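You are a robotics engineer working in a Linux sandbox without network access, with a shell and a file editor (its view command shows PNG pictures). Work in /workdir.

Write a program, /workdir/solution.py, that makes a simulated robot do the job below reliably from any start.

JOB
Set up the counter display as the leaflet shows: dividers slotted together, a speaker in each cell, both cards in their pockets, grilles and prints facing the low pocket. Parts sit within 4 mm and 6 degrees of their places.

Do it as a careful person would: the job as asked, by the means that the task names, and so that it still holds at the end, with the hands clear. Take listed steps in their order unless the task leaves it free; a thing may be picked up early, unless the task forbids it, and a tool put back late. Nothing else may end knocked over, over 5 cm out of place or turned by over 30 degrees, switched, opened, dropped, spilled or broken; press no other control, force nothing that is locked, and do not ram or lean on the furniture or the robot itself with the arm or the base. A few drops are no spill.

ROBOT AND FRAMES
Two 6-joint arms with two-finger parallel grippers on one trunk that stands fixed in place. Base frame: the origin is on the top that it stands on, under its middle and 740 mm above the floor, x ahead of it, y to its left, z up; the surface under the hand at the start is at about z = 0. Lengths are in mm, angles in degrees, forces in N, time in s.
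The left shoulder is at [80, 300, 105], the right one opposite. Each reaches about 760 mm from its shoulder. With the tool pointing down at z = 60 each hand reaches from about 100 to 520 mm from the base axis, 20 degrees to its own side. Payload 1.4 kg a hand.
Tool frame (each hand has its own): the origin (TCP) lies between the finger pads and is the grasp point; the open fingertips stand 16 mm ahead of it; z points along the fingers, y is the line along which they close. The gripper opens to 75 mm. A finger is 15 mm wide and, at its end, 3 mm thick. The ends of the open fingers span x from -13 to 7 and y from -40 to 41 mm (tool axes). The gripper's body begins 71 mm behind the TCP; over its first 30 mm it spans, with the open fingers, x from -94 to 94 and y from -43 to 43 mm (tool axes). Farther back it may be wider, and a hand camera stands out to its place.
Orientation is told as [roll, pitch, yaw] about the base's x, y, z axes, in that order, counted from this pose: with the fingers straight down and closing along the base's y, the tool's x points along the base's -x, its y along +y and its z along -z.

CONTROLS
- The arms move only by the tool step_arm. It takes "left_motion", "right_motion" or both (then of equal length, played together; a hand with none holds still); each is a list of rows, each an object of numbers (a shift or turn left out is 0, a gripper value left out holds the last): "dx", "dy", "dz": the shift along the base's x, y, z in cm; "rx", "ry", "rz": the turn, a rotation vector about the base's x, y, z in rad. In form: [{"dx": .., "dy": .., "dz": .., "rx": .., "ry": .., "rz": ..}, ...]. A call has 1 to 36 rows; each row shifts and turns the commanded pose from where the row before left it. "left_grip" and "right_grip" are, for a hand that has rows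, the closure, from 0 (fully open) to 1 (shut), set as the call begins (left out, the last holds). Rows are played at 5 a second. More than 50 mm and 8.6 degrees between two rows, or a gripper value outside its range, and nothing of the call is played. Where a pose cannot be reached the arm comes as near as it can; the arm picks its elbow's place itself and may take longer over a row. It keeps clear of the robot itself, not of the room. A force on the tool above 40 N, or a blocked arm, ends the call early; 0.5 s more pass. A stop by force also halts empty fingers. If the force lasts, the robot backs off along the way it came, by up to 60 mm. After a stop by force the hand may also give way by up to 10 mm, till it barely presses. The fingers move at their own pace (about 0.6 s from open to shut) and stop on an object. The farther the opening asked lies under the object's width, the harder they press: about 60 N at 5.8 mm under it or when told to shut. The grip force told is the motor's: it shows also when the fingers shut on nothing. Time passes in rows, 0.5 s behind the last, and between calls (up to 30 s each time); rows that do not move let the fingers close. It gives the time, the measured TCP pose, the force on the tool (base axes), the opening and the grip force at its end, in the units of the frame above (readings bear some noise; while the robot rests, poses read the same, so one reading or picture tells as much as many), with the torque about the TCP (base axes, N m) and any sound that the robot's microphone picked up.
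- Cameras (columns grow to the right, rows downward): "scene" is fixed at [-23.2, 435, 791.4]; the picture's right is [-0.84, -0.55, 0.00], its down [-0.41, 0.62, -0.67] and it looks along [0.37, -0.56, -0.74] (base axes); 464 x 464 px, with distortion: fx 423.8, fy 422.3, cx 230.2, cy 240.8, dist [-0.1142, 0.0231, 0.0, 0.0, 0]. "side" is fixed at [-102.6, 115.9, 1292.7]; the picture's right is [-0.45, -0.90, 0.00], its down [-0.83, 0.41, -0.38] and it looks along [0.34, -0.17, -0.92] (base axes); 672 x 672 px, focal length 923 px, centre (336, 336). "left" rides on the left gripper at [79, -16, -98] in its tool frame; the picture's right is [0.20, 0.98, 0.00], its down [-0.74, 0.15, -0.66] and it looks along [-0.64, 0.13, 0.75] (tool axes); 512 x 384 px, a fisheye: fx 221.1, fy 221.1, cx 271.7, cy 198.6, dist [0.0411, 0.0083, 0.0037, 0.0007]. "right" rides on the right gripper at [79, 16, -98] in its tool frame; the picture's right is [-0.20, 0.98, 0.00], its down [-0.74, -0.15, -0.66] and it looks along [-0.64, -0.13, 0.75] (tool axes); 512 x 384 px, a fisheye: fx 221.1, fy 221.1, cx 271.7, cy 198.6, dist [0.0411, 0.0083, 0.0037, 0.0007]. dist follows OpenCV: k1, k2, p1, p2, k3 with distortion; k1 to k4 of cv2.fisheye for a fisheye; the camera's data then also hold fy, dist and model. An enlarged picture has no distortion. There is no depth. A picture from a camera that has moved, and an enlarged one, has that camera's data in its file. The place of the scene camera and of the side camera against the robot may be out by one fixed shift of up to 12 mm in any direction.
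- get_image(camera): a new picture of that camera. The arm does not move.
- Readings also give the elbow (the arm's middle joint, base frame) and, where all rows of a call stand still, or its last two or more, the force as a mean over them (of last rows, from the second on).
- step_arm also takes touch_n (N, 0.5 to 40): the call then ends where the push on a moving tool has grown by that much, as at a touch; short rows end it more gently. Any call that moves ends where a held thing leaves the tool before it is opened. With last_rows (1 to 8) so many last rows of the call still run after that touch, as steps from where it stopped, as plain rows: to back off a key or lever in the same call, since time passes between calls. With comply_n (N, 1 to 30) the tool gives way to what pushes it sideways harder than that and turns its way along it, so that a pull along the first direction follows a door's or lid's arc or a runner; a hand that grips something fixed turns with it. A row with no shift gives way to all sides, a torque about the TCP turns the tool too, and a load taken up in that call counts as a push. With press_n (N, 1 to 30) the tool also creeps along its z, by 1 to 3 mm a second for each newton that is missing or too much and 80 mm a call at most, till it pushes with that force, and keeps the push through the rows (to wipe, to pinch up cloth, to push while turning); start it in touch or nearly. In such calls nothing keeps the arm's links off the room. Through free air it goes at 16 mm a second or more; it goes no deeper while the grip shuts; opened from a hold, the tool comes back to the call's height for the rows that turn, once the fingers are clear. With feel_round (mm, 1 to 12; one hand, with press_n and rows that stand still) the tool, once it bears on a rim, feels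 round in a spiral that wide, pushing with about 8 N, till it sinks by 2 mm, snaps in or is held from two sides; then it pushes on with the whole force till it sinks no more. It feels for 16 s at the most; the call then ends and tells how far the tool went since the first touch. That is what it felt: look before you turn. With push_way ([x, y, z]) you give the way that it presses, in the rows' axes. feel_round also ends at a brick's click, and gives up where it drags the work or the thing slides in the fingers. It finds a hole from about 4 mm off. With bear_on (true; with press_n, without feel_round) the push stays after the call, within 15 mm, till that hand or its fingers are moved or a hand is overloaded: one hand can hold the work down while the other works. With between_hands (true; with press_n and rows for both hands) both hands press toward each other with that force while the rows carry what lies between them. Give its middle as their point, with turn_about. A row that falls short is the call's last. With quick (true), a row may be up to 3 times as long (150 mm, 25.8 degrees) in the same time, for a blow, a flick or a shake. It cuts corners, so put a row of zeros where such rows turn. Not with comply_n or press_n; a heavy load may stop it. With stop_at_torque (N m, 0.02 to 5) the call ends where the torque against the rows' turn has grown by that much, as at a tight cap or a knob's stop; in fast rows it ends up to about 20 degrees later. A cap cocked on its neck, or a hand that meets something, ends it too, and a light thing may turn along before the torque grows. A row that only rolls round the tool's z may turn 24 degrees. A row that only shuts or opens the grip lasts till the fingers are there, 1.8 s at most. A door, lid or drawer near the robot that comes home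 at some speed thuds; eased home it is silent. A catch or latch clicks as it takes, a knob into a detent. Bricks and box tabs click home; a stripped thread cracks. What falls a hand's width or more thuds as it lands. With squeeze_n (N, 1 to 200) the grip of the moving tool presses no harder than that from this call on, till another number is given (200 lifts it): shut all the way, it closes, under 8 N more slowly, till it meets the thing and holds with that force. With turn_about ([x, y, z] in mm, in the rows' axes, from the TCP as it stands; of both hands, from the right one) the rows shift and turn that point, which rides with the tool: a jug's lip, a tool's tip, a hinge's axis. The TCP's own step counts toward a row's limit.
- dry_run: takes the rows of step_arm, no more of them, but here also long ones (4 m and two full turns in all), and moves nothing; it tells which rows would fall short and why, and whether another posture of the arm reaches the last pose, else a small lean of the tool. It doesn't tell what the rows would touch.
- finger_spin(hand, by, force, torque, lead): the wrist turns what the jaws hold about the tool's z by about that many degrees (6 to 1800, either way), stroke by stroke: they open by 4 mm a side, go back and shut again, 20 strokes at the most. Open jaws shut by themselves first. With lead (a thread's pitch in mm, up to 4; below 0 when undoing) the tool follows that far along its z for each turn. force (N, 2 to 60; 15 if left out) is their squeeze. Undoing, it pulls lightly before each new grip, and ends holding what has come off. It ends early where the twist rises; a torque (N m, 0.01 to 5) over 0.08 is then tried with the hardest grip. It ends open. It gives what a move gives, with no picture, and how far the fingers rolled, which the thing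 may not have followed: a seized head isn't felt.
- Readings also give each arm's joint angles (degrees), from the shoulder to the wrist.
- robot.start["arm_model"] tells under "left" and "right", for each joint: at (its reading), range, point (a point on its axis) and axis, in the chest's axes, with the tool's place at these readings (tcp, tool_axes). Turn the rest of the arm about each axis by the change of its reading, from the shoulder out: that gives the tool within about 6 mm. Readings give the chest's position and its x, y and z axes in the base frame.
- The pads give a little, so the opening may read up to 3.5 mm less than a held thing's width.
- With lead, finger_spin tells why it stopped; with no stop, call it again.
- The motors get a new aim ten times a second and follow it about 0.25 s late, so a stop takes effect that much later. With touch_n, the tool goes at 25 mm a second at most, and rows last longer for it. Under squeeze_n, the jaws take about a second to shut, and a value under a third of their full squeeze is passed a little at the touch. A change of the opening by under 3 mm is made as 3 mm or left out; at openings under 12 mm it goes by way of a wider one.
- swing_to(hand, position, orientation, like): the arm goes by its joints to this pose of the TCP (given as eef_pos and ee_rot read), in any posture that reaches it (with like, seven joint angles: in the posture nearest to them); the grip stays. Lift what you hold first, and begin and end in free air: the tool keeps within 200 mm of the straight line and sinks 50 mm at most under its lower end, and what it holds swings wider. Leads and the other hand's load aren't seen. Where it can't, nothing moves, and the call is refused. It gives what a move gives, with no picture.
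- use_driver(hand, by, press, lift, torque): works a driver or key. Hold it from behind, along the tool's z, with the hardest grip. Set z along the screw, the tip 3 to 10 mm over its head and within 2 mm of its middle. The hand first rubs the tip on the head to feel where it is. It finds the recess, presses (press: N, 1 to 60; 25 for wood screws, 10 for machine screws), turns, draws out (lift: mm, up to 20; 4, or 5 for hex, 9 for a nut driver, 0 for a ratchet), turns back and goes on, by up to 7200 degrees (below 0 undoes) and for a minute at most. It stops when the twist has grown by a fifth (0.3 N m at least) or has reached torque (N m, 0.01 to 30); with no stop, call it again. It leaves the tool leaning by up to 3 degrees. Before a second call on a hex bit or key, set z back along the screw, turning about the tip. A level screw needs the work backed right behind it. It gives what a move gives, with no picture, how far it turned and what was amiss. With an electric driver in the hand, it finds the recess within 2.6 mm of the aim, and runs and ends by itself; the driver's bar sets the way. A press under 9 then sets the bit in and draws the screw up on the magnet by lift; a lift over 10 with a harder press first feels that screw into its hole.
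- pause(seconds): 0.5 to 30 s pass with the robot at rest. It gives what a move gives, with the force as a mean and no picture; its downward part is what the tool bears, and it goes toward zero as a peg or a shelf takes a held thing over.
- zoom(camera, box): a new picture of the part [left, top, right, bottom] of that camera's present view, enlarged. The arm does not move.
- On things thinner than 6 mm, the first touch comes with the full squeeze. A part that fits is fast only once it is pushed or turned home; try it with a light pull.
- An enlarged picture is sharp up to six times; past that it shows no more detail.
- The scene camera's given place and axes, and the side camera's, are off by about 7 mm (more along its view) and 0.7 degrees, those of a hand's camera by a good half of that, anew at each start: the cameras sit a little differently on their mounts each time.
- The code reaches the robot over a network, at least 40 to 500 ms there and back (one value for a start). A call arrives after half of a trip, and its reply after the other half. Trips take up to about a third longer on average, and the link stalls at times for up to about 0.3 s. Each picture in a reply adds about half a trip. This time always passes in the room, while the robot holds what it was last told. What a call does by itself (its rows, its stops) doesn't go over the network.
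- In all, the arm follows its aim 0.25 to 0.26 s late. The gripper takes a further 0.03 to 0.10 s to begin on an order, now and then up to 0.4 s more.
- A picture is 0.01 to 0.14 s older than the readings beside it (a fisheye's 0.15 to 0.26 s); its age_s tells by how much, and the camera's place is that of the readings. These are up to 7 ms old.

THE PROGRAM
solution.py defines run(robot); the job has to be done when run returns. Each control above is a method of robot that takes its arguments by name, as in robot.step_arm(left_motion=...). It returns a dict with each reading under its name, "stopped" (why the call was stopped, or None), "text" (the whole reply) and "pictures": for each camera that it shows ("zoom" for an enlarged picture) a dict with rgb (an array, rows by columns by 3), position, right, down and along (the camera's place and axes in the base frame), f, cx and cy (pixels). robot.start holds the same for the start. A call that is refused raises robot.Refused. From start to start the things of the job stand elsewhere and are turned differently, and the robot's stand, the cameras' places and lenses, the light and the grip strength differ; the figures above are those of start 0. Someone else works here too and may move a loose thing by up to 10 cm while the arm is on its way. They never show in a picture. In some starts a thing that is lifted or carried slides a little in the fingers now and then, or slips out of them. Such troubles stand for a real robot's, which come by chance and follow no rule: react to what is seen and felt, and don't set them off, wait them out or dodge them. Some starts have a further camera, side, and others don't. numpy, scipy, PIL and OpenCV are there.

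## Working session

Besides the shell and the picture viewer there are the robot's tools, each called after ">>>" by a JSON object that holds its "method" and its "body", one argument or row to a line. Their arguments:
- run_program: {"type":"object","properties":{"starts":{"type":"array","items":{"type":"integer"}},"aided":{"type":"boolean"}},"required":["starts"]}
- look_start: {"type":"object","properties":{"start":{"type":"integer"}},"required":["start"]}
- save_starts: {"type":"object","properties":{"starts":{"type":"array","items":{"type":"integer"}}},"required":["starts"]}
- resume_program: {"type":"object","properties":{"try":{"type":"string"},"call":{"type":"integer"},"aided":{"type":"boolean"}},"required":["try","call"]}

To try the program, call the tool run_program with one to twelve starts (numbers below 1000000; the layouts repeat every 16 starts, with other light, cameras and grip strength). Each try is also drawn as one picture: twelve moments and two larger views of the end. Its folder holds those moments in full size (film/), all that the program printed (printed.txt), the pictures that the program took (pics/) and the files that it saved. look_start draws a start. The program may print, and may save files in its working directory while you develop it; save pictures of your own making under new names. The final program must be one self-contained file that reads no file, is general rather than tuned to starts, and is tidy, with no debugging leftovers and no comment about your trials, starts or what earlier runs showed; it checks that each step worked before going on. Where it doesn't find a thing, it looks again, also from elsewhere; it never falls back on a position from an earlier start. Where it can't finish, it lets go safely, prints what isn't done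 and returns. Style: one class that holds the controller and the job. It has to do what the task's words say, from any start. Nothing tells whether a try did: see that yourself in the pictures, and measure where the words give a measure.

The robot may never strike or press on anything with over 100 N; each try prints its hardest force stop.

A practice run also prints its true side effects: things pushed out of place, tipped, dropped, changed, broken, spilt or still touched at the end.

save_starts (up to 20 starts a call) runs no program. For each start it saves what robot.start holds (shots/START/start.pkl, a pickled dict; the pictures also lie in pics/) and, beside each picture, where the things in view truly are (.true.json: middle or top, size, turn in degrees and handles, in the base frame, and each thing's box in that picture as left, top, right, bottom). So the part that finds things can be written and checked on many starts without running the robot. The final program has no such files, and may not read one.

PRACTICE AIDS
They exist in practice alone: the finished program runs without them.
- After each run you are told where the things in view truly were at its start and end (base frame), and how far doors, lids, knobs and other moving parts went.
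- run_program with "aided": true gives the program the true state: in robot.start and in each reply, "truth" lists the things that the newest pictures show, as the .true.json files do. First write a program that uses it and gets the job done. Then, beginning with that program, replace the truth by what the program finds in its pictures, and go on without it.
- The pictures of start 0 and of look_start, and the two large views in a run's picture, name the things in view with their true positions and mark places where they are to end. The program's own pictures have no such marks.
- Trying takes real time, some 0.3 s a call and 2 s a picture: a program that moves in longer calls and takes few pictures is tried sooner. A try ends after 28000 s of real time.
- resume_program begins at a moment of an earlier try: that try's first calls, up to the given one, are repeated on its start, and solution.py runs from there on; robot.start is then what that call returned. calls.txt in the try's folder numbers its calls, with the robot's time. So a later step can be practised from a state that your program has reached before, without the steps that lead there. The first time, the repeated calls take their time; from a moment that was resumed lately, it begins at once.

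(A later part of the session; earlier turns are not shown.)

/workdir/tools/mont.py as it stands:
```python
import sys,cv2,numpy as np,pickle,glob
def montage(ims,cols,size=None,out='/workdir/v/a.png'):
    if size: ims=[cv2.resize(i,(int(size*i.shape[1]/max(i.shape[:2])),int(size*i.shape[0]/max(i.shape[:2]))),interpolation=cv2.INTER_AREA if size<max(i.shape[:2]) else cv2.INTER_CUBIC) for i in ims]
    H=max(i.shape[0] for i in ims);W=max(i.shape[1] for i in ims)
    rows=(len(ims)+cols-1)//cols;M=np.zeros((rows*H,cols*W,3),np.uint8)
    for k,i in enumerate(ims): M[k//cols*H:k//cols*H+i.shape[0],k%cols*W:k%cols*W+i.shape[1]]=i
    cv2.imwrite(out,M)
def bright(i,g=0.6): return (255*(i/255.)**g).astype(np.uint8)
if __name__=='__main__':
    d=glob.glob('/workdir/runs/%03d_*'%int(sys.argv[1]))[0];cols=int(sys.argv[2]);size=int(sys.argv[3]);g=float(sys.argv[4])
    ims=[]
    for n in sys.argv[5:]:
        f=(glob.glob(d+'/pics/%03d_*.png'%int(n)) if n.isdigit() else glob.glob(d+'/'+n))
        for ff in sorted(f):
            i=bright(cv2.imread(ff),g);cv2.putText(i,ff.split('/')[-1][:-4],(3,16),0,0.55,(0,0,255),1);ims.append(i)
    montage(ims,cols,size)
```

>>> {"method": "run_program", "body": {
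  "starts": [8,9,10,11,13,14,15,16,17]
}}

```text
start 8: the program ran to its end; ended at 1063 s after 634 calls; force stops 0; side effects: none; picture: runs/022_start8/film.png
truly, at the start (base frame, mm): blue display tray middle [271.0, -170.0, 21.0], turned 5.0 degrees; long divider middle [365.0, -356.0, 21.0], turned -180.0 degrees; short divider middle [436.0, -292.0, 21.0], turned -180.0 degrees; short divider middle [294.0, -292.0, 21.0], turned -180.0 degrees; small red speaker middle [458.0, -174.0, 34.0], turned 45.0 degrees; small red speaker middle [223.0, 76.0, 34.0], turned 169.0 degrees; small yellow speaker middle [352.0, 126.0, 34.0], turned -62.0 degrees; small yellow speaker middle [431.0, 14.0, 34.0], turned -104.0 degrees; small blue speaker middle [253.0, -35.0, 34.0], turned 144.0 degrees; small blue speaker middle [510.0, 163.0, 34.0], turned 107.0 degrees; header card middle [365.0, -388.0, 74.0], turned -180.0 degrees; price card middle [300.0, -324.0, 24.0], turned -180.0 degrees; circuit board middle [375.0, -495.0, 22.0], turned -93.0 degrees; battery pack middle [245.0, -500.0, 8.0], turned -86.0 degrees; white battery clip middle [305.0, -535.0, 7.0], turned -90.0 degrees; leaflet middle [627.0, -122.0, 133.0], turned -89.0 degrees
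truly, at the end (base frame, mm): blue display tray middle [275.0, -160.0, 21.0], turned -1.0 degrees; long divider middle [275.0, -160.0, 19.0], turned 179.0 degrees; short divider middle [238.0, -160.0, 19.0], turned -91.0 degrees; short divider middle [310.0, -160.0, 19.0], turned 89.0 degrees; small red speaker middle [203.0, -128.0, 38.0], turned -1.0 degrees; small red speaker middle [203.0, -190.0, 38.0], turned -1.0 degrees; small yellow speaker middle [272.0, -190.0, 38.0], turned -1.0 degrees; small yellow speaker middle [276.0, -131.0, 38.0], turned 0.0 degrees; small blue speaker middle [346.0, -132.0, 38.0], turned -1.0 degrees; small blue speaker middle [346.0, -190.0, 38.0], turned -1.0 degrees; header card middle [282.0, -63.0, 37.0], turned -2.0 degrees; price card middle [300.0, -324.0, 24.0], turned -180.0 degrees; red wireless module middle [305.0, -468.0, 5.0], turned -90.0 degrees; battery pack middle [245.0, -500.0, 8.0], turned -86.0 degrees; white battery clip middle [305.0, -535.0, 7.0], turned -90.0 degrees; circuit board middle [375.0, -495.0, 22.0], turned -93.0 degrees
Trouble: the blue speaker 2 has moved.
Trouble: the header card does not go in.
Trouble: the header card does not go in.
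Trouble: the header card does not go in.
Trouble: the header card does not sit in its place.
Trouble: the header card is not seen where it should be.
Trouble: the header card is not seen where it should be.
Trouble: the header card is not seen where it should be.
Trouble: the header card is not seen where it should be.
Trouble: the header card is not seen where it should be.
Trouble: the header card has moved.
Trouble: the header card has moved.
Trouble: the header card is not seen where it should be.
Trouble: the header card is not seen where it should be.
Trouble: the header card is not seen where it should be.
Trouble: the header card is not seen where it should be.
Not in place: header card, price card.

start 9: the program ran to its end; ended at 936 s after 572 calls; force stops 0; side effects: none; picture: runs/022_start9/film.png
truly, at the start (base frame, mm): blue display tray middle [201.0, 78.0, 21.0], turned -69.0 degrees; long divider middle [365.0, -156.0, 21.0], turned -180.0 degrees; short divider middle [436.0, -92.0, 21.0], turned -180.0 degrees; short divider middle [294.0, -92.0, 21.0], turned -180.0 degrees; small red speaker middle [434.0, -31.0, 34.0], turned 5.0 degrees; small red speaker middle [219.0, 259.0, 34.0], turned -95.0 degrees; small yellow speaker middle [472.0, 177.0, 34.0], turned 74.0 degrees; small yellow speaker middle [298.0, 343.0, 34.0], turned 102.0 degrees; small blue speaker middle [414.0, 78.0, 34.0], turned -166.0 degrees; small blue speaker middle [396.0, 290.0, 34.0], turned -102.0 degrees; header card middle [365.0, -188.0, 74.0], turned -180.0 degrees; price card middle [300.0, -124.0, 24.0], turned -180.0 degrees; circuit board middle [375.0, -295.0, 22.0], turned -93.0 degrees; white battery clip middle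 [305.0, -335.0, 7.0], turned -90.0 degrees; red wireless module middle [305.0, -268.0, 5.0], turned -90.0 degrees; battery pack middle [245.0, -300.0, 8.0], turned -86.0 degrees
truly, at the end (base frame, mm): blue display tray middle [210.0, 80.0, 21.0], turned -66.0 degrees; long divider middle [210.0, 80.0, 19.0], turned -66.0 degrees; short divider middle [195.0, 113.0, 19.0], turned -155.0 degrees; short divider middle [225.0, 48.0, 19.0], turned -156.0 degrees; small red speaker middle [152.0, 134.0, 38.0], turned -66.0 degrees; small red speaker middle [207.0, 158.0, 38.0], turned -65.0 degrees; small yellow speaker middle [185.0, 68.0, 38.0], turned -66.0 degrees; small yellow speaker middle [236.0, 94.0, 38.0], turned -65.0 degrees; small blue speaker middle [267.0, 26.0, 38.0], turned -66.0 degrees; small blue speaker middle [213.0, 2.0, 38.0], turned -66.0 degrees; header card middle [267.0, 107.0, 72.0], turned -66.0 degrees; price card middle [151.0, 55.0, 22.0], turned -66.0 degrees; white battery clip middle [305.0, -335.0, 7.0], turned -90.0 degrees; battery pack middle [245.0, -300.0, 8.0], turned -86.0 degrees; red wireless module middle [305.0, -268.0, 5.0], turned -90.0 degrees; circuit board middle [375.0, -295.0, 22.0], turned -93.0 degrees
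Trouble: the yellow speaker 1 does not go in.
Trouble: the yellow speaker 1 does not go in.
The display is set up.

start 10: the program ran to its end; ended at 676 s after 375 calls; force stops 0; side effects: none; picture: runs/022_start10/film.png
truly, at the start (base frame, mm): blue display tray middle [232.0, -140.0, 21.0], turned 179.0 degrees; long divider middle [365.0, -356.0, 21.0], turned -180.0 degrees; short divider middle [436.0, -292.0, 21.0], turned -180.0 degrees; short divider middle [294.0, -292.0, 21.0], turned -180.0 degrees; small red speaker middle [377.0, 84.0, 34.0], turned -56.0 degrees; small red speaker middle [423.0, -121.0, 34.0], turned 129.0 degrees; small yellow speaker middle [566.0, 81.0, 34.0], turned 9.0 degrees; small yellow speaker middle [207.0, 182.0, 34.0], turned 78.0 degrees; small blue speaker middle [469.0, -15.0, 34.0], turned 17.0 degrees; small blue speaker middle [346.0, 203.0, 34.0], turned 136.0 degrees; header card middle [365.0, -388.0, 74.0], turned -180.0 degrees; price card middle [300.0, -324.0, 24.0], turned -180.0 degrees; red wireless module middle [305.0, -468.0, 5.0], turned -90.0 degrees; circuit board middle [375.0, -495.0, 22.0], turned -93.0 degrees; leaflet middle [630.0, -193.0, 133.0], turned -91.0 degrees; battery pack middle [245.0, -500.0, 8.0], turned -86.0 degrees
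truly, at the end (base frame, mm): blue display tray middle [232.0, -143.0, 21.0], turned 179.0 degrees; long divider middle [231.0, -144.0, 19.0], turned 179.0 degrees; short divider middle [196.0, -143.0, 19.0], turned -91.0 degrees; short divider middle [268.0, -144.0, 19.0], turned -90.0 degrees; small red speaker middle [305.0, -113.0, 38.0], turned 179.0 degrees; small red speaker middle [302.0, -174.0, 38.0], turned 180.0 degrees; small yellow speaker middle [231.0, -115.0, 38.0], turned 179.0 degrees; small yellow speaker middle [233.0, -174.0, 38.0], turned 179.0 degrees; small blue speaker middle [161.0, -113.0, 38.0], turned 179.0 degrees; small blue speaker middle [160.0, -172.0, 38.0], turned 179.0 degrees; header card middle [231.0, -206.0, 72.0], turned 179.0 degrees; price card middle [234.0, -81.0, 22.0], turned 179.0 degrees; red wireless module middle [305.0, -468.0, 5.0], turned -90.0 degrees; battery pack middle [245.0, -500.0, 8.0], turned -86.0 degrees; circuit board middle [375.0, -495.0, 22.0], turned -93.0 degrees; white battery clip middle [305.0, -535.0, 7.0], turned -90.0 degrees
Trouble: the yellow speaker 1 has moved.
The display is set up.

start 11: the program ran to its end; ended at 534 s after 373 calls; force stops 0; side effects: none; picture: runs/022_start11/film.png
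truly, at the start (base frame, mm): blue display tray middle [183.0, 77.0, 21.0], turned 81.0 degrees; long divider middle [365.0, -156.0, 21.0], turned -180.0 degrees; short divider middle [436.0, -92.0, 21.0], turned -180.0 degrees; short divider middle [294.0, -92.0, 21.0], turned -180.0 degrees; small red speaker middle [476.0, 133.0, 34.0], turned 156.0 degrees; small red speaker middle [286.0, 276.0, 34.0], turned 119.0 degrees; small yellow speaker middle [249.0, 398.0, 34.0], turned -160.0 degrees; small yellow speaker middle [359.0, 94.0, 34.0], turned 61.0 degrees; small blue speaker middle [454.0, 242.0, 34.0], turned -122.0 degrees; small blue speaker middle [383.0, 430.0, 34.0], turned -53.0 degrees; header card middle [365.0, -188.0, 74.0], turned -180.0 degrees; price card middle [300.0, -124.0, 24.0], turned -180.0 degrees; circuit board middle [375.0, -295.0, 22.0], turned -93.0 degrees; white battery clip middle [305.0, -335.0, 7.0], turned -90.0 degrees; red wireless module middle [305.0, -268.0, 5.0], turned -90.0 degrees; battery pack middle [245.0, -300.0, 8.0], turned -86.0 degrees
truly, at the end (base frame, mm): blue display tray middle [185.0, 68.0, 21.0], turned 82.0 degrees; long divider middle [185.0, 68.0, 19.0], turned -98.0 degrees; short divider middle [190.0, 104.0, 19.0], turned 172.0 degrees; short divider middle [180.0, 33.0, 19.0], turned 172.0 degrees; small red speaker middle [206.0, -6.0, 38.0], turned 82.0 degrees; small red speaker middle [145.0, 2.0, 38.0], turned 82.0 degrees; small yellow speaker middle [155.0, 73.0, 38.0], turned 81.0 degrees; small yellow speaker middle [213.0, 63.0, 38.0], turned 82.0 degrees; small blue speaker middle [165.0, 142.0, 38.0], turned 82.0 degrees; small blue speaker middle [226.0, 135.0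, 38.0], turned 82.0 degrees; header card middle [123.0, 78.0, 72.0], turned 82.0 degrees; price card middle [247.0, 59.0, 22.0], turned 82.0 degrees; white battery clip middle [305.0, -335.0, 7.0], turned -90.0 degrees; battery pack middle [245.0, -300.0, 8.0], turned -86.0 degrees; long grey shell middle [290.0, -500.0, 28.0], turned -90.0 degrees; red wireless module middle [305.0, -268.0, 5.0], turned -90.0 degrees
The display is set up.

start 13: the program ran to its end; ended at 623 s after 395 calls; force stops 0; side effects: none; picture: runs/022_start13/film.png
truly, at the start (base frame, mm): blue display tray middle [218.0, -105.0, 21.0], turned -50.0 degrees; long divider middle [365.0, -356.0, 21.0], turned -180.0 degrees; short divider middle [436.0, -292.0, 21.0], turned -180.0 degrees; short divider middle [294.0, -292.0, 21.0], turned -180.0 degrees; small red speaker middle [425.0, -177.0, 34.0], turned -168.0 degrees; small red speaker middle [180.0, 81.0, 34.0], turned -104.0 degrees; small yellow speaker middle [407.0, 174.0, 34.0], turned 24.0 degrees; small yellow speaker middle [413.0, 27.0, 34.0], turned 164.0 degrees; small blue speaker middle [400.0, -78.0, 34.0], turned -10.0 degrees; small blue speaker middle [508.0, 183.0, 34.0], turned 153.0 degrees; header card middle [365.0, -388.0, 74.0], turned -180.0 degrees; price card middle [300.0, -324.0, 24.0], turned -180.0 degrees; circuit board middle [375.0, -495.0, 22.0], turned -93.0 degrees; leaflet middle [621.0, -140.0, 133.0], turned -92.0 degrees; torn driver middle [180.0, 580.0, 13.0], turned -90.0 degrees; black baffle middle [405.0, -665.0, 9.0], turned -90.0 degrees
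truly, at the end (base frame, mm): blue display tray middle [229.0, -97.0, 21.0], turned -48.0 degrees; long divider middle [229.0, -97.0, 19.0], turned 132.0 degrees; short divider middle [253.0, -124.0, 19.0], turned -138.0 degrees; short divider middle [204.0, -70.0, 19.0], turned -137.0 degrees; small red speaker middle [158.0, -65.0, 38.0], turned -48.0 degrees; small red speaker middle [201.0, -24.0, 38.0], turned -48.0 degrees; small yellow speaker middle [251.0, -77.0, 38.0], turned -48.0 degrees; small yellow speaker middle [209.0, -117.0, 38.0], turned -48.0 degrees; small blue speaker middle [299.0, -129.0, 38.0], turned -48.0 degrees; small blue speaker middle [254.0, -171.0, 38.0], turned -48.0 degrees; header card middle [276.0, -55.0, 72.0], turned -48.0 degrees; price card middle [181.0, -140.0, 22.0], turned -48.0 degrees; red wireless module middle [305.0, -468.0, 5.0], turned -90.0 degrees; battery pack middle [245.0, -500.0, 8.0], turned -86.0 degrees; white battery clip middle [305.0, -535.0, 7.0], turned -90.0 degrees; circuit board middle [375.0, -495.0, 22.0], turned -93.0 degrees
Trouble: the blue speaker 2 is not seen where it should be.
The display is set up.

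start 14: the program ran to its end; ended at 555 s after 361 calls; force stops 1, the hardest at 40 N; side effects: none; picture: runs/022_start14/film.png
truly, at the start (base frame, mm): blue display tray middle [269.0, -123.0, 21.0], turned -93.0 degrees; long divider middle [365.0, -356.0, 21.0], turned -180.0 degrees; short divider middle [436.0, -292.0, 21.0], turned -180.0 degrees; short divider middle [294.0, -292.0, 21.0], turned -180.0 degrees; small red speaker middle [431.0, -205.0, 34.0], turned -75.0 degrees; small red speaker middle [378.0, 158.0, 34.0], turned 177.0 degrees; small yellow speaker middle [380.0, 44.0, 34.0], turned 172.0 degrees; small yellow speaker middle [133.0, -77.0, 34.0], turned 36.0 degrees; small blue speaker middle [470.0, -98.0, 34.0], turned -159.0 degrees; small blue speaker middle [524.0, 234.0, 34.0], turned -7.0 degrees; header card middle [365.0, -388.0, 74.0], turned -180.0 degrees; price card middle [300.0, -324.0, 24.0], turned -180.0 degrees; circuit board middle [375.0, -495.0, 22.0], turned -93.0 degrees; battery pack middle [245.0, -500.0, 8.0], turned -86.0 degrees; white battery clip middle [305.0, -535.0, 7.0], turned -90.0 degrees; leaflet middle [628.0, -113.0, 133.0], turned -89.0 degrees
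truly, at the end (base frame, mm): blue display tray middle [277.0, -125.0, 21.0], turned -92.0 degrees; long divider middle [277.0, -125.0, 19.0], turned -92.0 degrees; short divider middle [279.0, -90.0, 19.0], turned 177.0 degrees; short divider middle [276.0, -160.0, 19.0], turned 177.0 degrees; small red speaker middle [309.0, -55.0, 38.0], turned -93.0 degrees; small red speaker middle [250.0, -52.0, 38.0], turned -94.0 degrees; small yellow speaker middle [249.0, -124.0, 38.0], turned -92.0 degrees; small yellow speaker middle [307.0, -127.0, 38.0], turned -92.0 degrees; small blue speaker middle [305.0, -199.0, 38.0], turned -92.0 degrees; small blue speaker middle [243.0, -193.0, 38.0], turned -93.0 degrees; header card middle [340.0, -127.0, 72.0], turned -92.0 degrees; price card middle [213.0, -123.0, 22.0], turned -92.0 degrees; red wireless module middle [305.0, -468.0, 5.0], turned -90.0 degrees; battery pack middle [245.0, -500.0, 8.0], turned -86.0 degrees; white battery clip middle [305.0, -535.0, 7.0], turned -90.0 degrees; circuit board middle [375.0, -495.0, 22.0], turned -93.0 degrees
Trouble: the right arm was stopped: stopped in row 1 (right hand): the force on the tool passed its limit at 40 N (the readings are from after the stop); the commanded pose is now the measured one.
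Trouble: the red speaker 2 has moved.
The display is set up.

start 15: the program ran to its end; ended at 630 s after 351 calls; force stops 0; side effects: none; picture: runs/022_start15/film.png
truly, at the start (base frame, mm): blue display tray middle [244.0, -122.0, 21.0], turned -117.0 degrees; long divider middle [365.0, -356.0, 21.0], turned -180.0 degrees; short divider middle [436.0, -292.0, 21.0], turned -180.0 degrees; short divider middle [294.0, -292.0, 21.0], turned -180.0 degrees; small red speaker middle [435.0, -214.0, 34.0], turned -82.0 degrees; small red speaker middle [303.0, 196.0, 34.0], turned 113.0 degrees; small yellow speaker middle [425.0, 8.0, 34.0], turned -87.0 degrees; small yellow speaker middle [320.0, 78.0, 34.0], turned -56.0 degrees; small blue speaker middle [472.0, -118.0, 34.0], turned 139.0 degrees; small blue speaker middle [472.0, 124.0, 34.0], turned -167.0 degrees; header card middle [365.0, -388.0, 74.0], turned -180.0 degrees; price card middle [300.0, -324.0, 24.0], turned -180.0 degrees; circuit board middle [375.0, -495.0, 22.0], turned -93.0 degrees; leaflet middle [632.0, -140.0, 133.0], turned -90.0 degrees; torn driver middle [180.0, 580.0, 13.0], turned -90.0 degrees; black baffle middle [405.0, -665.0, 9.0], turned -90.0 degrees
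truly, at the end (base frame, mm): blue display tray middle [245.0, -123.0, 21.0], turned -118.0 degrees; long divider middle [246.0, -122.0, 19.0], turned -118.0 degrees; short divider middle [229.0, -154.0, 19.0], turned 151.0 degrees; short divider middle [263.0, -90.0, 19.0], turned -30.0 degrees; small red speaker middle [306.0, -74.0, 38.0], turned -119.0 degrees; small red speaker middle [252.0, -44.0, 38.0], turned -118.0 degrees; small yellow speaker middle [271.0, -137.0, 38.0], turned -119.0 degrees; small yellow speaker middle [222.0, -107.0, 38.0], turned -118.0 degrees; small blue speaker middle [238.0, -199.0, 38.0], turned -118.0 degrees; small blue speaker middle [186.0, -172.0, 38.0], turned -118.0 degrees; header card middle [301.0, -152.0, 72.0], turned -118.0 degrees; price card middle [189.0, -93.0, 22.0], turned -118.0 degrees; red wireless module middle [305.0, -468.0, 5.0], turned -90.0 degrees; battery pack middle [245.0, -500.0, 8.0], turned -86.0 degrees; white battery clip middle [305.0, -535.0, 7.0], turned -90.0 degrees; circuit board middle [375.0, -495.0, 22.0], turned -93.0 degrees
The display is set up.

start 16: the program ran to its end; ended at 607 s after 423 calls; force stops 0; side effects: none; picture: runs/022_start16/film.png
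truly, at the start (base frame, mm): blue display tray middle [246.0, -109.0, 21.0], turned 6.0 degrees; long divider middle [365.0, -356.0, 21.0], turned -180.0 degrees; short divider middle [436.0, -292.0, 21.0], turned -180.0 degrees; short divider middle [294.0, -292.0, 21.0], turned -180.0 degrees; small red speaker middle [441.0, -190.0, 34.0], turned -144.0 degrees; small red speaker middle [449.0, -83.0, 34.0], turned -91.0 degrees; small yellow speaker middle [530.0, 142.0, 34.0], turned 10.0 degrees; small yellow speaker middle [451.0, 17.0, 34.0], turned -70.0 degrees; small blue speaker middle [192.0, 78.0, 34.0], turned -34.0 degrees; small blue speaker middle [342.0, 51.0, 34.0], turned -119.0 degrees; header card middle [365.0, -388.0, 74.0], turned -180.0 degrees; price card middle [300.0, -324.0, 24.0], turned -180.0 degrees; circuit board middle [375.0, -495.0, 22.0], turned -93.0 degrees; leaflet middle [629.0, -142.0, 133.0], turned -91.0 degrees; battery pack middle [245.0, -500.0, 8.0], turned -86.0 degrees; white battery clip middle [305.0, -535.0, 7.0], turned -90.0 degrees
truly, at the end (base frame, mm): blue display tray middle [242.0, -108.0, 21.0], turned 6.0 degrees; long divider middle [242.0, -107.0, 19.0], turned -174.0 degrees; short divider middle [277.0, -104.0, 19.0], turned -84.0 degrees; short divider middle [206.0, -111.0, 19.0], turned -85.0 degrees; small red speaker middle [173.0, -145.0, 38.0], turned 6.0 degrees; small red speaker middle [167.0, -85.0, 38.0], turned 7.0 degrees; small yellow speaker middle [240.0, -78.0, 38.0], turned 6.0 degrees; small yellow speaker middle [243.0, -136.0, 38.0], turned 6.0 degrees; small blue speaker middle [309.0, -71.0, 38.0], turned 6.0 degrees; small blue speaker middle [317.0, -130.0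, 38.0], turned 6.0 degrees; header card middle [235.0, -45.0, 72.0], turned 6.0 degrees; price card middle [247.0, -171.0, 22.0], turned 6.0 degrees; red wireless module middle [305.0, -468.0, 5.0], turned -90.0 degrees; battery pack middle [245.0, -500.0, 8.0], turned -86.0 degrees; white battery clip middle [305.0, -535.0, 7.0], turned -90.0 degrees; circuit board middle [375.0, -495.0, 22.0], turned -93.0 degrees
The display is set up.

start 17: the program ran to its end; ended at 616 s after 350 calls; force stops 0; side effects: none; picture: runs/022_start17/film.png
truly, at the start (base frame, mm): blue display tray middle [247.0, -152.0, 21.0], turned 168.0 degrees; long divider middle [365.0, -356.0, 21.0], turned -180.0 degrees; short divider middle [436.0, -292.0, 21.0], turned -180.0 degrees; short divider middle [294.0, -292.0, 21.0], turned -180.0 degrees; small red speaker middle [446.0, -208.0, 34.0], turned -95.0 degrees; small red speaker middle [191.0, 97.0, 34.0], turned 48.0 degrees; small yellow speaker middle [452.0, 4.0, 34.0], turned 25.0 degrees; small yellow speaker middle [237.0, -3.0, 34.0], turned -59.0 degrees; small blue speaker middle [329.0, 33.0, 34.0], turned -101.0 degrees; small blue speaker middle [344.0, 171.0, 34.0], turned -167.0 degrees; header card middle [365.0, -388.0, 74.0], turned -180.0 degrees; price card middle [300.0, -324.0, 24.0], turned -180.0 degrees; red wireless module middle [305.0, -468.0, 5.0], turned -90.0 degrees; circuit board middle [375.0, -495.0, 22.0], turned -93.0 degrees; battery pack middle [245.0, -500.0, 8.0], turned -86.0 degrees; leaflet middle [630.0, -130.0, 133.0], turned -90.0 degrees
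truly, at the end (base frame, mm): blue display tray middle [246.0, -156.0, 21.0], turned 168.0 degrees; long divider middle [245.0, -156.0, 19.0], turned 167.0 degrees; short divider middle [210.0, -148.0, 19.0], turned -103.0 degrees; short divider middle [281.0, -164.0, 19.0], turned -103.0 degrees; small red speaker middle [308.0, -200.0, 38.0], turned 168.0 degrees; small red speaker middle [323.0, -142.0, 38.0], turned 168.0 degrees; small yellow speaker middle [251.0, -129.0, 38.0], turned 167.0 degrees; small yellow speaker middle [238.0, -185.0, 38.0], turned 168.0 degrees; small blue speaker middle [170.0, -169.0, 38.0], turned 167.0 degrees; small blue speaker middle [183.0, -113.0, 38.0], turned 167.0 degrees; header card middle [232.0, -219.0, 72.0], turned 168.0 degrees; price card middle [260.0, -95.0, 22.0], turned 168.0 degrees; red wireless module middle [305.0, -468.0, 5.0], turned -90.0 degrees; battery pack middle [245.0, -500.0, 8.0], turned -86.0 degrees; white battery clip middle [305.0, -535.0, 7.0], turned -90.0 degrees; circuit board middle [375.0, -495.0, 22.0], turned -93.0 degrees
The display is set up.
```

```bash
cd /workdir; grep -n "plan header" runs/022_start8/log.txt | head -12; cat dev/lg.sh; sed -n 1,12p dev/rp.py
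```

```text
395:plan header card None 0.1s
396:plan header card ('9.8', 'right', 122, 'stop') 1.0s
406:plan header card None 0.1s
407:plan header card ('9.5', 'right', 186, 'stop') 1.0s
421:plan header card ('3.8', 'left', 186, 'direct') 0.1s
525:plan header card ('7.4', 'left', 186, 'direct') 0.1s
629:plan header card ('11.2', 'left', 186, 'direct') 0.1s
630:plan header card ('11.2', 'left', 186, 'direct') 0.9s
726:plan header card ('15.5', 'left', 186, 'direct') 0.1s
727:plan header card ('15.5', 'left', 186, 'direct') 1.2s
829:plan header card ('0.6', 'right', 89, 'direct') 0.2s
850:plan header card ('2.1', 'right', 64, 'direct') 0.1s
#!/bin/bash
# lg.sh TAG FROM TO [width]: compact log between call numbers
f=$(ls -d /workdir/runs/$1* | head -1)/log.txt
awk -v a=${2:-0} -v b=${3:-99999} '/^#[0-9]/{n=substr($1,2)+0} n>=a&&n<=b' $f | sed -E 's/ \?[a-z0-9]+:[0-9.,-]+//g; s/\[ +/[/g; s/ +/ /g; s/\. / /g; s/\.\]/]/g; s/ [0-9.]+s$//' | cut -c1-${4:-170}
exec(open('/workdir/dev/lib.py').read())
exec(open('/workdir/dev/wrap.py').read().split('_print = print')[0])
class Run:
    def __init__(s,tag):
        s.dir=sorted(glob.glob('/workdir/runs/%s*'%tag))[0];vars(s).update(pickle.load(open(s.dir+'/log.pkl','rb')))
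        s.call={c[0]:c for c in s.calls};s.snap={l[0]:l for l in s.looks};s.n=0;s.last=s.start;s.j=Dev(s)
        s.files=dict(zip([c[0] for c in s.calls if c[1]=='zoom'],sorted(glob.glob(s.dir+'/pics/*_zoom.png'),key=lambda f:int(f.split('/')[-1].split('_')[0]))))
    def zoom(s,**k):
        p=dict(s.call[s.n][4]['zoom']);p['rgb']=cv2.imread(s.files[s.n])[:,:,::-1];return {'pictures':{'zoom':p}}
    def at(s,n):
        s.n=n;_,cam,names,snap=s.snap[n];restore(s.j,snap);return cam,names
    def redo(s,n):
```

View /workdir/runs/022_start8/film.png

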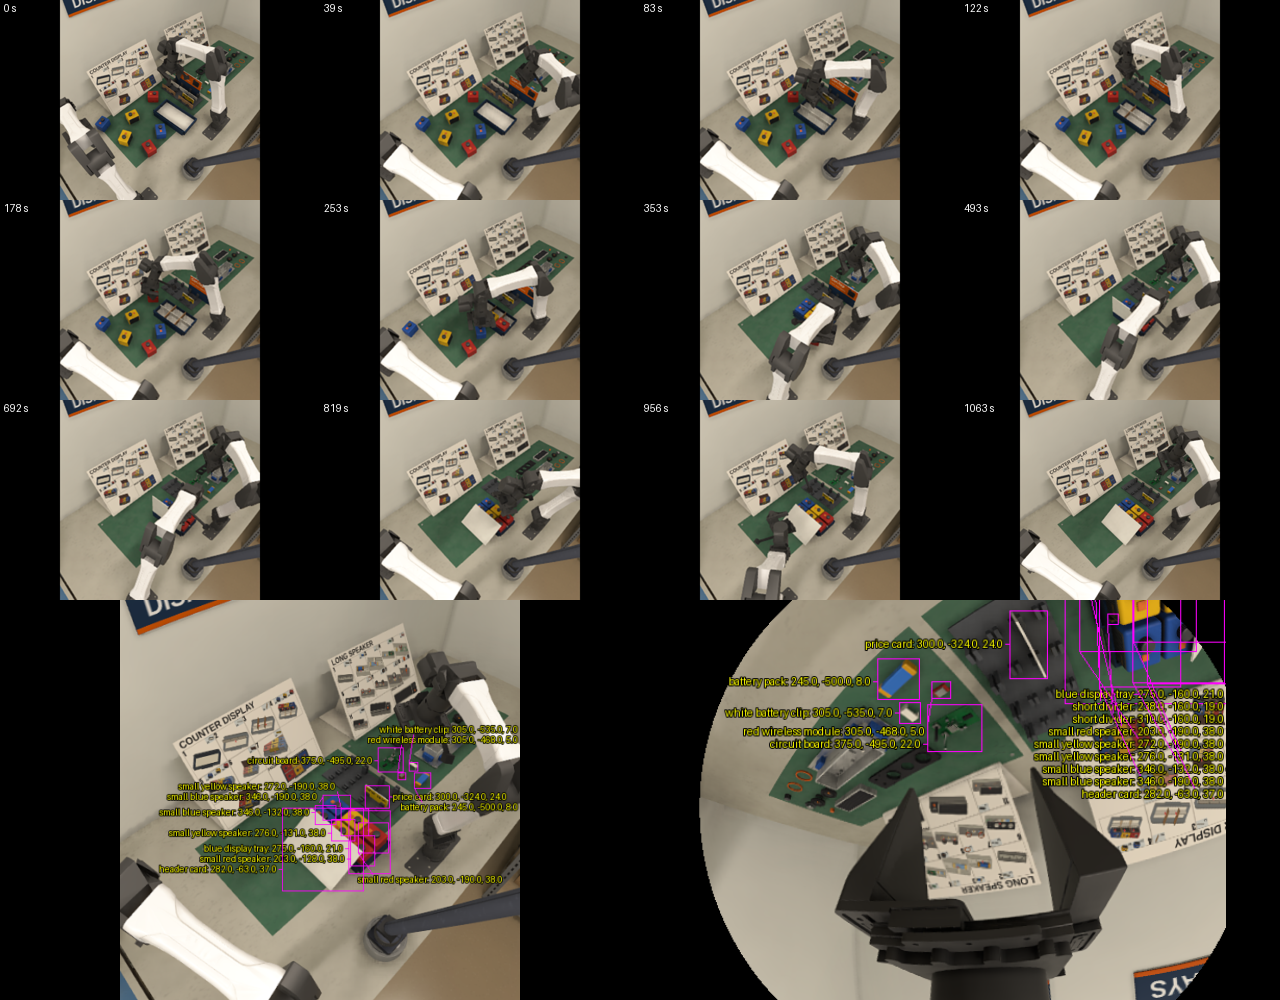

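```bash
cd /workdir && sed -n 395,480p runs/022_start8/log.txt | sed -E 's/ \?[a-z0-9]+:[0-9.,-]+//g; s/\[ +/[/g; s/ +/ /g; s/\. / /g; s/\.\]/]/g; s/ [0-9.]+s$//' | cut -c1-170
```

```text
plan header card None
plan header card ('9.8', 'right', 122, 'stop')
#275 r to [211 -375 167] miss [1 1.3 0.1] 0.6 F [3 1 3] 
#276 look right rac:94.9,94.9/309 hea:94.7,94.7/592 pri:98.9/242
#277 r to [224 -376 143] miss [0.8 -0 -0.2] 0.6 F [-1 -2 2] 
#278 look right hea:96.8,96.8/647
#279 r to [233 -376 127] miss [0.8 -0.2 -0.9] 0.5 F [-2 -2 1] 
#280 r grip 0 -> 2.1 53.4
#281 r to [232 -376 181] miss [-0.4 -0.6 -0.5] 0.4 F [-0 2 -1] 
#282 look right hea:97.8,97.8/415
#282 STAGE
plan header card None
plan header card ('9.5', 'right', 186, 'stop')
#283 r to [346 -62 217] miss [-1.8 -0.9 -2.8] 0.7 F [-2 -1 -1] 
#284 look right hea:97.8/471
#285 l to [313 82 264] miss [1.2 -2.4 1.3] 0.1 F [-2 4 -4] 
#286 look left hea:98.8/567
#287 l to [326 82 235] miss [1.8 -0 -3.2] 0.6 F [-0 -2 0] 
#288 look left hea:98.9/372
#289 l to [331 81 225] miss [-0.7 1.4 1.9] 0.2 F [1 -1 1] 
#290 l grip 0 -> 2.1 54.1
#291 r grip 20.0 -> 20.0 0.1
#292 r to [338 -95 250] miss [0.6 0.1 4 ] 0.9 F [-1 2 -3] 
#293 r to [266 -374 243] miss [-0.2 0.7 2.6] 0.9 F [2 2 1] 
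#294 look left hea:98.9/273
#294 STAGE
plan header card ('3.8', 'left', 186, 'direct')
#295 l to [191 -81 144] miss [-0.8 0.8 1.7] 0.1 F [1 1 0] 
#296 look left tra:89.9,90.9/376 hea:97.9,97.9/262 red1:93.7,90.7/61 red2:94.6,94.7/126 yel1:100.6/60 yel2:100.4/71 blu1:88.7,88.7/40 blu2:86.5,93.5/42
#297 l to [192 -94 134] miss [0 0.1 -0.9] 0.6 F [0 6 -0] 
 watch right False
#298 look left tra:81.8,81.8/259 hea:97.8,98.8/183 red1:95.7,97.7/105 red2:92.7,90.7/108 yel1:100.5/62 yel2:100.5/88 blu1:87.9,82.9/46 blu2:93.6,92.6/55
#299 l to [192 -96 127] miss [-0.4 0.5 -0.6] 0.2 F [0 -3 0] 
#300 look left !tra:63.8,54.8/270 red1:79.7,78.7,78.7/104 red2:90.8,89.8/82 yel1:86.4,87.4/86 yel2:97.4,98.4/63 blu1:61.9,70.7,84.8/41(56) blu2:33.4,78.3,74.4/33(21) hea:
 feet x -0.3 y 0.6 0.3 z 40.4..40.8
#301 l to [194 -97 123] miss [1.1 -0.1 5.1] 1.0 F [-0 -3 3] contact
 feet x 3.1 y -0.5 -0.5 z 37.1..40.3
#302 l to [196 -97 122] miss [3.4 -0.2 3.5] 0.9 F [2 -1 1] contact
 feet x 4.5 y -1.0 0.1 z 36.4..39.3
#303 look left tra:77.9,78.9/296 hea:74.6,74.6,74.5/176
 feet x 5.7 y -0.9 0.4 z 35.6..38.7
 watch right False
#304 look left tra:73.9,73.9/276 hea:76.6,75.6,75.5/173 red1:75.7,75.7,76.7/104 red2:91.7,95.8/98 yel1:84.4,83.4/88 yel2:98.5/61 blu1:72.7,74.7,72.7/46 blu2:84.4,78.4/37
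#305 l to [192 -97 128] miss [-0.4 0 0 ] 0.2 F [0 6 0] 
#306 look left tra:77.9,75.9/249 hea:87.6,76.6/175
 feet x -1.0 y -0.1 -0.4 z 41.5..42.0
#307 l to [192 -98 127] miss [-0.5 -1.5 -0.1] 0.4 F [-0 -5 2] 
#308 look left tra:79.8,80.8/227 hea:75.6,73.6,72.5/189
 feet x -0.6 y -1.5 -2.5 z 41.1..41.3
#309 l to [192 -95 127] miss [-0.6 1.2 -0.5] 0.7 F [-0 2 -0] 
#310 look left tra:76.8,75.8/258 hea:93.6,91.6/174
 feet x -0.4 y 1.7 3.4 z 39.4..41.1
#311 l to [195 -96 123] miss [2.1 0.2 5.6] 0.6 F [0 -5 3] contact
 feet x 2.8 y -0.4 0.1 z 37.6..39.1
#312 l to [197 -97 121] miss [4.3 -1 3 ] 0.7 F [1 -3 2] contact
 feet x 5.2 y -1.5 -0.9 z 36.0..38.5
#313 look left tra:84.8,84.8/246 hea:75.6,75.5,76.5/170
 feet x 6.2 y -0.9 -0.2 z 35.2..37.9
 watch right False
#314 look left tra:84.9,84.9/243 hea:75.6,76.5,75.5/169 lon:100.9/21 red1:76.7,76.7,78.7/105 red2:88.6,92.7/98 yel1:82.3,82.3/90 yel2:98.4/61 blu1:78.7,82.7/46 blu2:86.4,
#315 l to [195 -96 129] miss [1.8 -0.8 2.4] 0.3 F [1 -3 1] 
#316 look left tra:77.9,77.9/260 hea:78.6,80.7,75.7/176
 feet x 1.9 y -0.7 -0.2 z 43.5..44.0
#317 l to [193 -96 128] miss [-0.2 -1.1 0.8] 0.2 F [0 -3 2] 
#318 look left !tra:65.9,65.9/300 lon:95.9,100.9/20 red1:71.7,69.7,71.7/104 red2:95.8,95.8/86 yel1:85.5,85.4/84 yel2:99.5/79 blu1:81.4,87.3/48(15) blu2:76.4,67.3,69.3/42 
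 watch right False
#319 look left tra:81.8,81.8/247 hea:60.6,62.6,61.6/232
 feet x 0.7 y -0.8 -0.9 z 42.1..42.5
#320 l to [192 -95 128] miss [-0 0.7 0.9] 0.2 F [1 0 -1] 
#321 look left tra:71.8,70.8/253 hea:94.6,94.6/173
 feet x -0.1 y 1.2 1.2 z 42.3..42.4
#322 l to [195 -95 121] miss [0.9 0.2 4 ] 1.0 F [0 -5 4] contact
 feet x 3.2 y -0.3 0.2 z 36.0..39.0
#323 l to [197 -96 120] miss [3.4 -0.3 1.7] 1.2 F [0 -3 2] contact
 feet x 5.5 y -0.6 -0.1 z 34.6..38.5
#324 look left tra:77.9,78.9/271 hea:84.6,81.5/170
 feet x 6.1 y -0.4 -0.1 z 33.5..37.7
 watch right False
#325 look left tra:75.8,75.8/282 hea:78.6,81.5,81.5/176 lon:100.9/20 red1:73.7,73.7,71.7/107 red2:88.7,93.7/118 yel1:87.4,86.4/83 yel2:100.4/62 blu1:80.8,76.8/40(14) blu2
#326 l to [191 -96 127] miss [-0.4 -1 0.1] 0.5 F [0 5 -0] 
#327 look left tra:76.8,65.8/256 hea:69.6,74.6,62.6/211
 feet x -2.4 y -0.8 -0.6 z 41.3..42.1
#328 l to [191 -95 127] miss [-0.6 -0.3 -0 ] 0.3 F [-1 -3 1] 
#329 look left tra:81.8,80.8/251 hea:87.6,85.6/174
 feet x -2.0 y 0.5 -0.3 z 41.1..41.2
#330 l to [191 -95 127] miss [-0.8 -0.5 -0.1] 0.1 F [-0 -2 2] 
```

```bash
cd /workdir && export OMP_NUM_THREADS=1 && rm -f v/a.png && python3 dev/rp.py 022_start8 3 500 296 300 303 310 313 324 2>&1 | cut -c1-150 | tail -8
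```

```text
#296 look left tra:89.9,90.9/376 hea:97.9,97.9/262 red1:93.7,90.7/61 red2:94.6,94.7/126 yel1:100.6/60 yel2:100.4/71 blu1:88.7,88.7/40 blu2:86.5,93.5/4
#300 look left !tra:63.8,54.8/270 ?tra:59.6,59.6,59.6,24.3,16.3 red1:79.7,78.7,78.7/104 red2:90.8,89.8/82 yel1:86.4,87.4/86 yel2:97.4,98.4/63 blu1:61.
#303 look left tra:77.9,78.9/296 hea:74.6,74.6,74.5/176 0.3s
#310 look left tra:76.8,75.8/258 hea:93.6,91.6/174 0.3s
#313 look left tra:84.8,84.8/246 hea:75.6,75.5,76.5/170 0.3s
#324 look left tra:77.9,78.9/271 hea:84.6,81.5/170 0.3s
```

View /workdir/v/a.png

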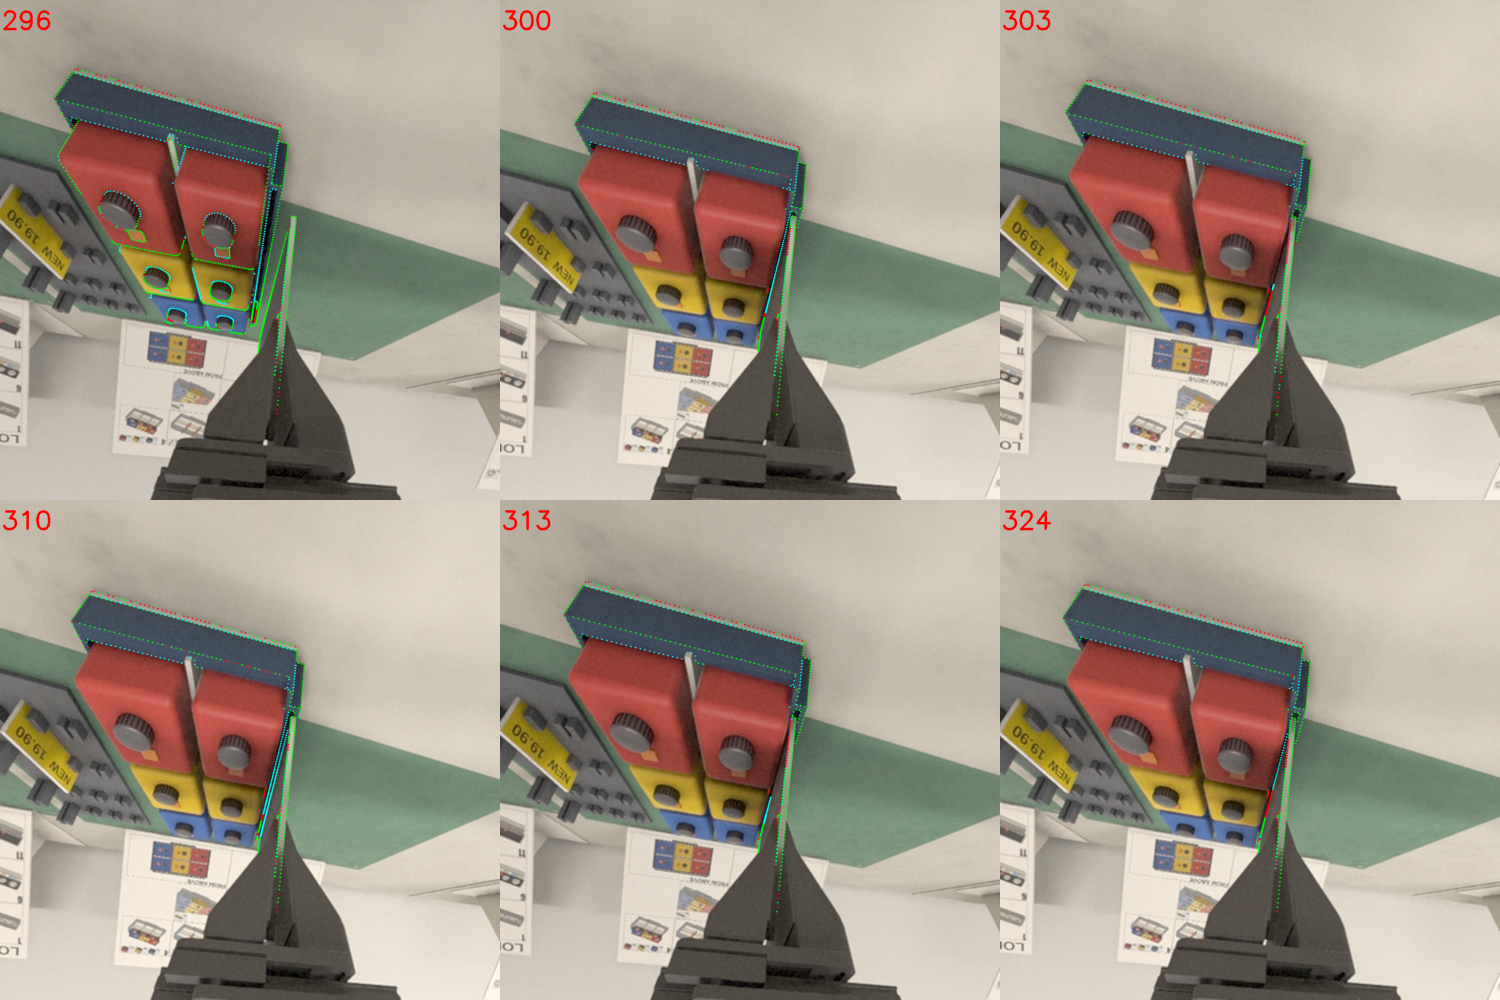

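```bash
cd /workdir && export OMP_NUM_THREADS=1 && sed -n 12,60p dev/rp.py; cat dev/lib.py | head -20; grep -n "def looking" -A12 src/a_geom.py; grep -c "watch .* False" runs/02*/log.txt
```

```text
    def redo(s,n):
        cam,names=s.at(n);LOG.clear();s.j.look(cam,names);return LOG[-1]
    def draw(s,n,names=None,redo=True,k=2,crop=None):
        cam,nm=s.at(n)
        if redo: print(s.redo(n)[:300])
        j=s.j;v=j.picture(cam);im=None
        for name in names or nm:
            if j.known(name): im=overlay(v,j.model(name),j.pose(name,v.camera),j.others(v,[name]),k,im,rad=14+k*2)
        if im is None: im=cv2.resize(bright(v.image[:,:,::-1],.6),None,fx=k,fy=k)
        if crop:
            p=project(v,apply(j.pose(crop,v.camera),j.model(crop).points))*k;c=(p.min(0)+p.max(0))/2;r=max(np.ptp(p,axis=0).max()*.6,30)
            im=cv2.getRectSubPix(im,(int(2*min(r,256*k)),)*2,tuple(np.clip(c,min(r,256*k),512*k-min(r,256*k)).astype(float)))
        im=np.ascontiguousarray(im);cv2.putText(im,str(n),(3,int(im.shape[0]/18)+3),0,im.shape[0]/600,(0,0,255),1+im.shape[0]//500);return im
if __name__=='__main__' and len(sys.argv)>3:
    R=Run(sys.argv[1]);ims=[]
    for a in sys.argv[4:]:
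        n,*crop=a.split(':');nm={short(t):t for t in R.j.nodes}
        ims.append(R.draw(int(n.rstrip('p')),None,not n.endswith('p'),4 if crop else 2,nm[crop[0]] if crop else None))
    montage(ims,int(sys.argv[2]),int(sys.argv[3]))
import re,sys,pickle,glob,time,copy,json
sys.path.insert(0,'/workdir/tools')
exec(compile(''.join(open(_f).read() for _f in sorted(glob.glob('/workdir/src/*.py'))),'/workdir/v/all.py','exec'))
open('/workdir/v/all.py','w').write(''.join(open(_f).read() for _f in sorted(glob.glob('/workdir/src/*.py'))))
from mont import montage,bright
np.set_printoptions(precision=2,suppress=True,linewidth=170)
def overlay(v,model,T,others=(),k=2,im=None,col=(0,0,255),rad=20):
    e=outline(v,model,T,list(others))
    if im is None: im=cv2.resize(bright(v.image[:,:,::-1],.6),None,fx=k,fy=k,interpolation=cv2.INTER_CUBIC)
    if not len(e.pixels): return im
    o,m=candidates(v,e,3);ok=(m*(np.abs(o)<.8+.15*e.scale[:,None])).max(1)>.06
    for p,s,g in zip(e.pixels,e.strong,ok): cv2.circle(im,tuple((((p+.5)*k-.5)*16).astype(int)),rad,((0,255,0) if g else col) if s else (255,255,0),-1,cv2.LINE_AA,4)
    return im
def plots(panels,W=1500,H=170,out='/workdir/v/a.png'):
    ims=[]
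    for P in panels:
        im=np.full((H,W,3),255,np.uint8);lo=min(np.min(y) for y in P);hi=max(np.max(y) for y in P)+1e-6
        st=10**np.floor(np.log10((hi-lo)/2));st*=5 if (hi-lo)/st>12 else 1
        Y=lambda y:(H-8-(np.asarray(y)-lo)/(hi-lo)*(H-16))
        for g in np.arange(np.ceil(lo/st)*st,hi,st): cv2.line(im,(0,int(Y(g))),(W,int(Y(g))),(215,215,215));cv2.putText(im,'%g'%round(g,4),(0,int(Y(g))),0,.4,(0,0,0))
142:def looking(hand, bearing, reach, height, tilt, spin=0):
143-    """A tool pose about the arm's own base; bearing counts towards the other arm, tilt outwards."""
144-    s = SIDE[hand]
145-    return shift(60, -300 * s) @ turn('z', s * bearing) @ shift(reach, 0, height) @ turn('y', -tilt) @ turn('z', s * spin) @ DOWN
146-
147-
runs/020_start3/log.txt:0
runs/020_start5/log.txt:0
runs/020_start6/log.txt:0
runs/020_start7/log.txt:0
runs/021_start5/log.txt:0
runs/022_start10/log.txt:0
runs/022_start11/log.txt:8
runs/022_start13/log.txt:1
runs/022_start14/log.txt:0
runs/022_start15/log.txt:0
runs/022_start16/log.txt:0
runs/022_start17/log.txt:1
runs/022_start8/log.txt:24
runs/022_start9/log.txt:4
```

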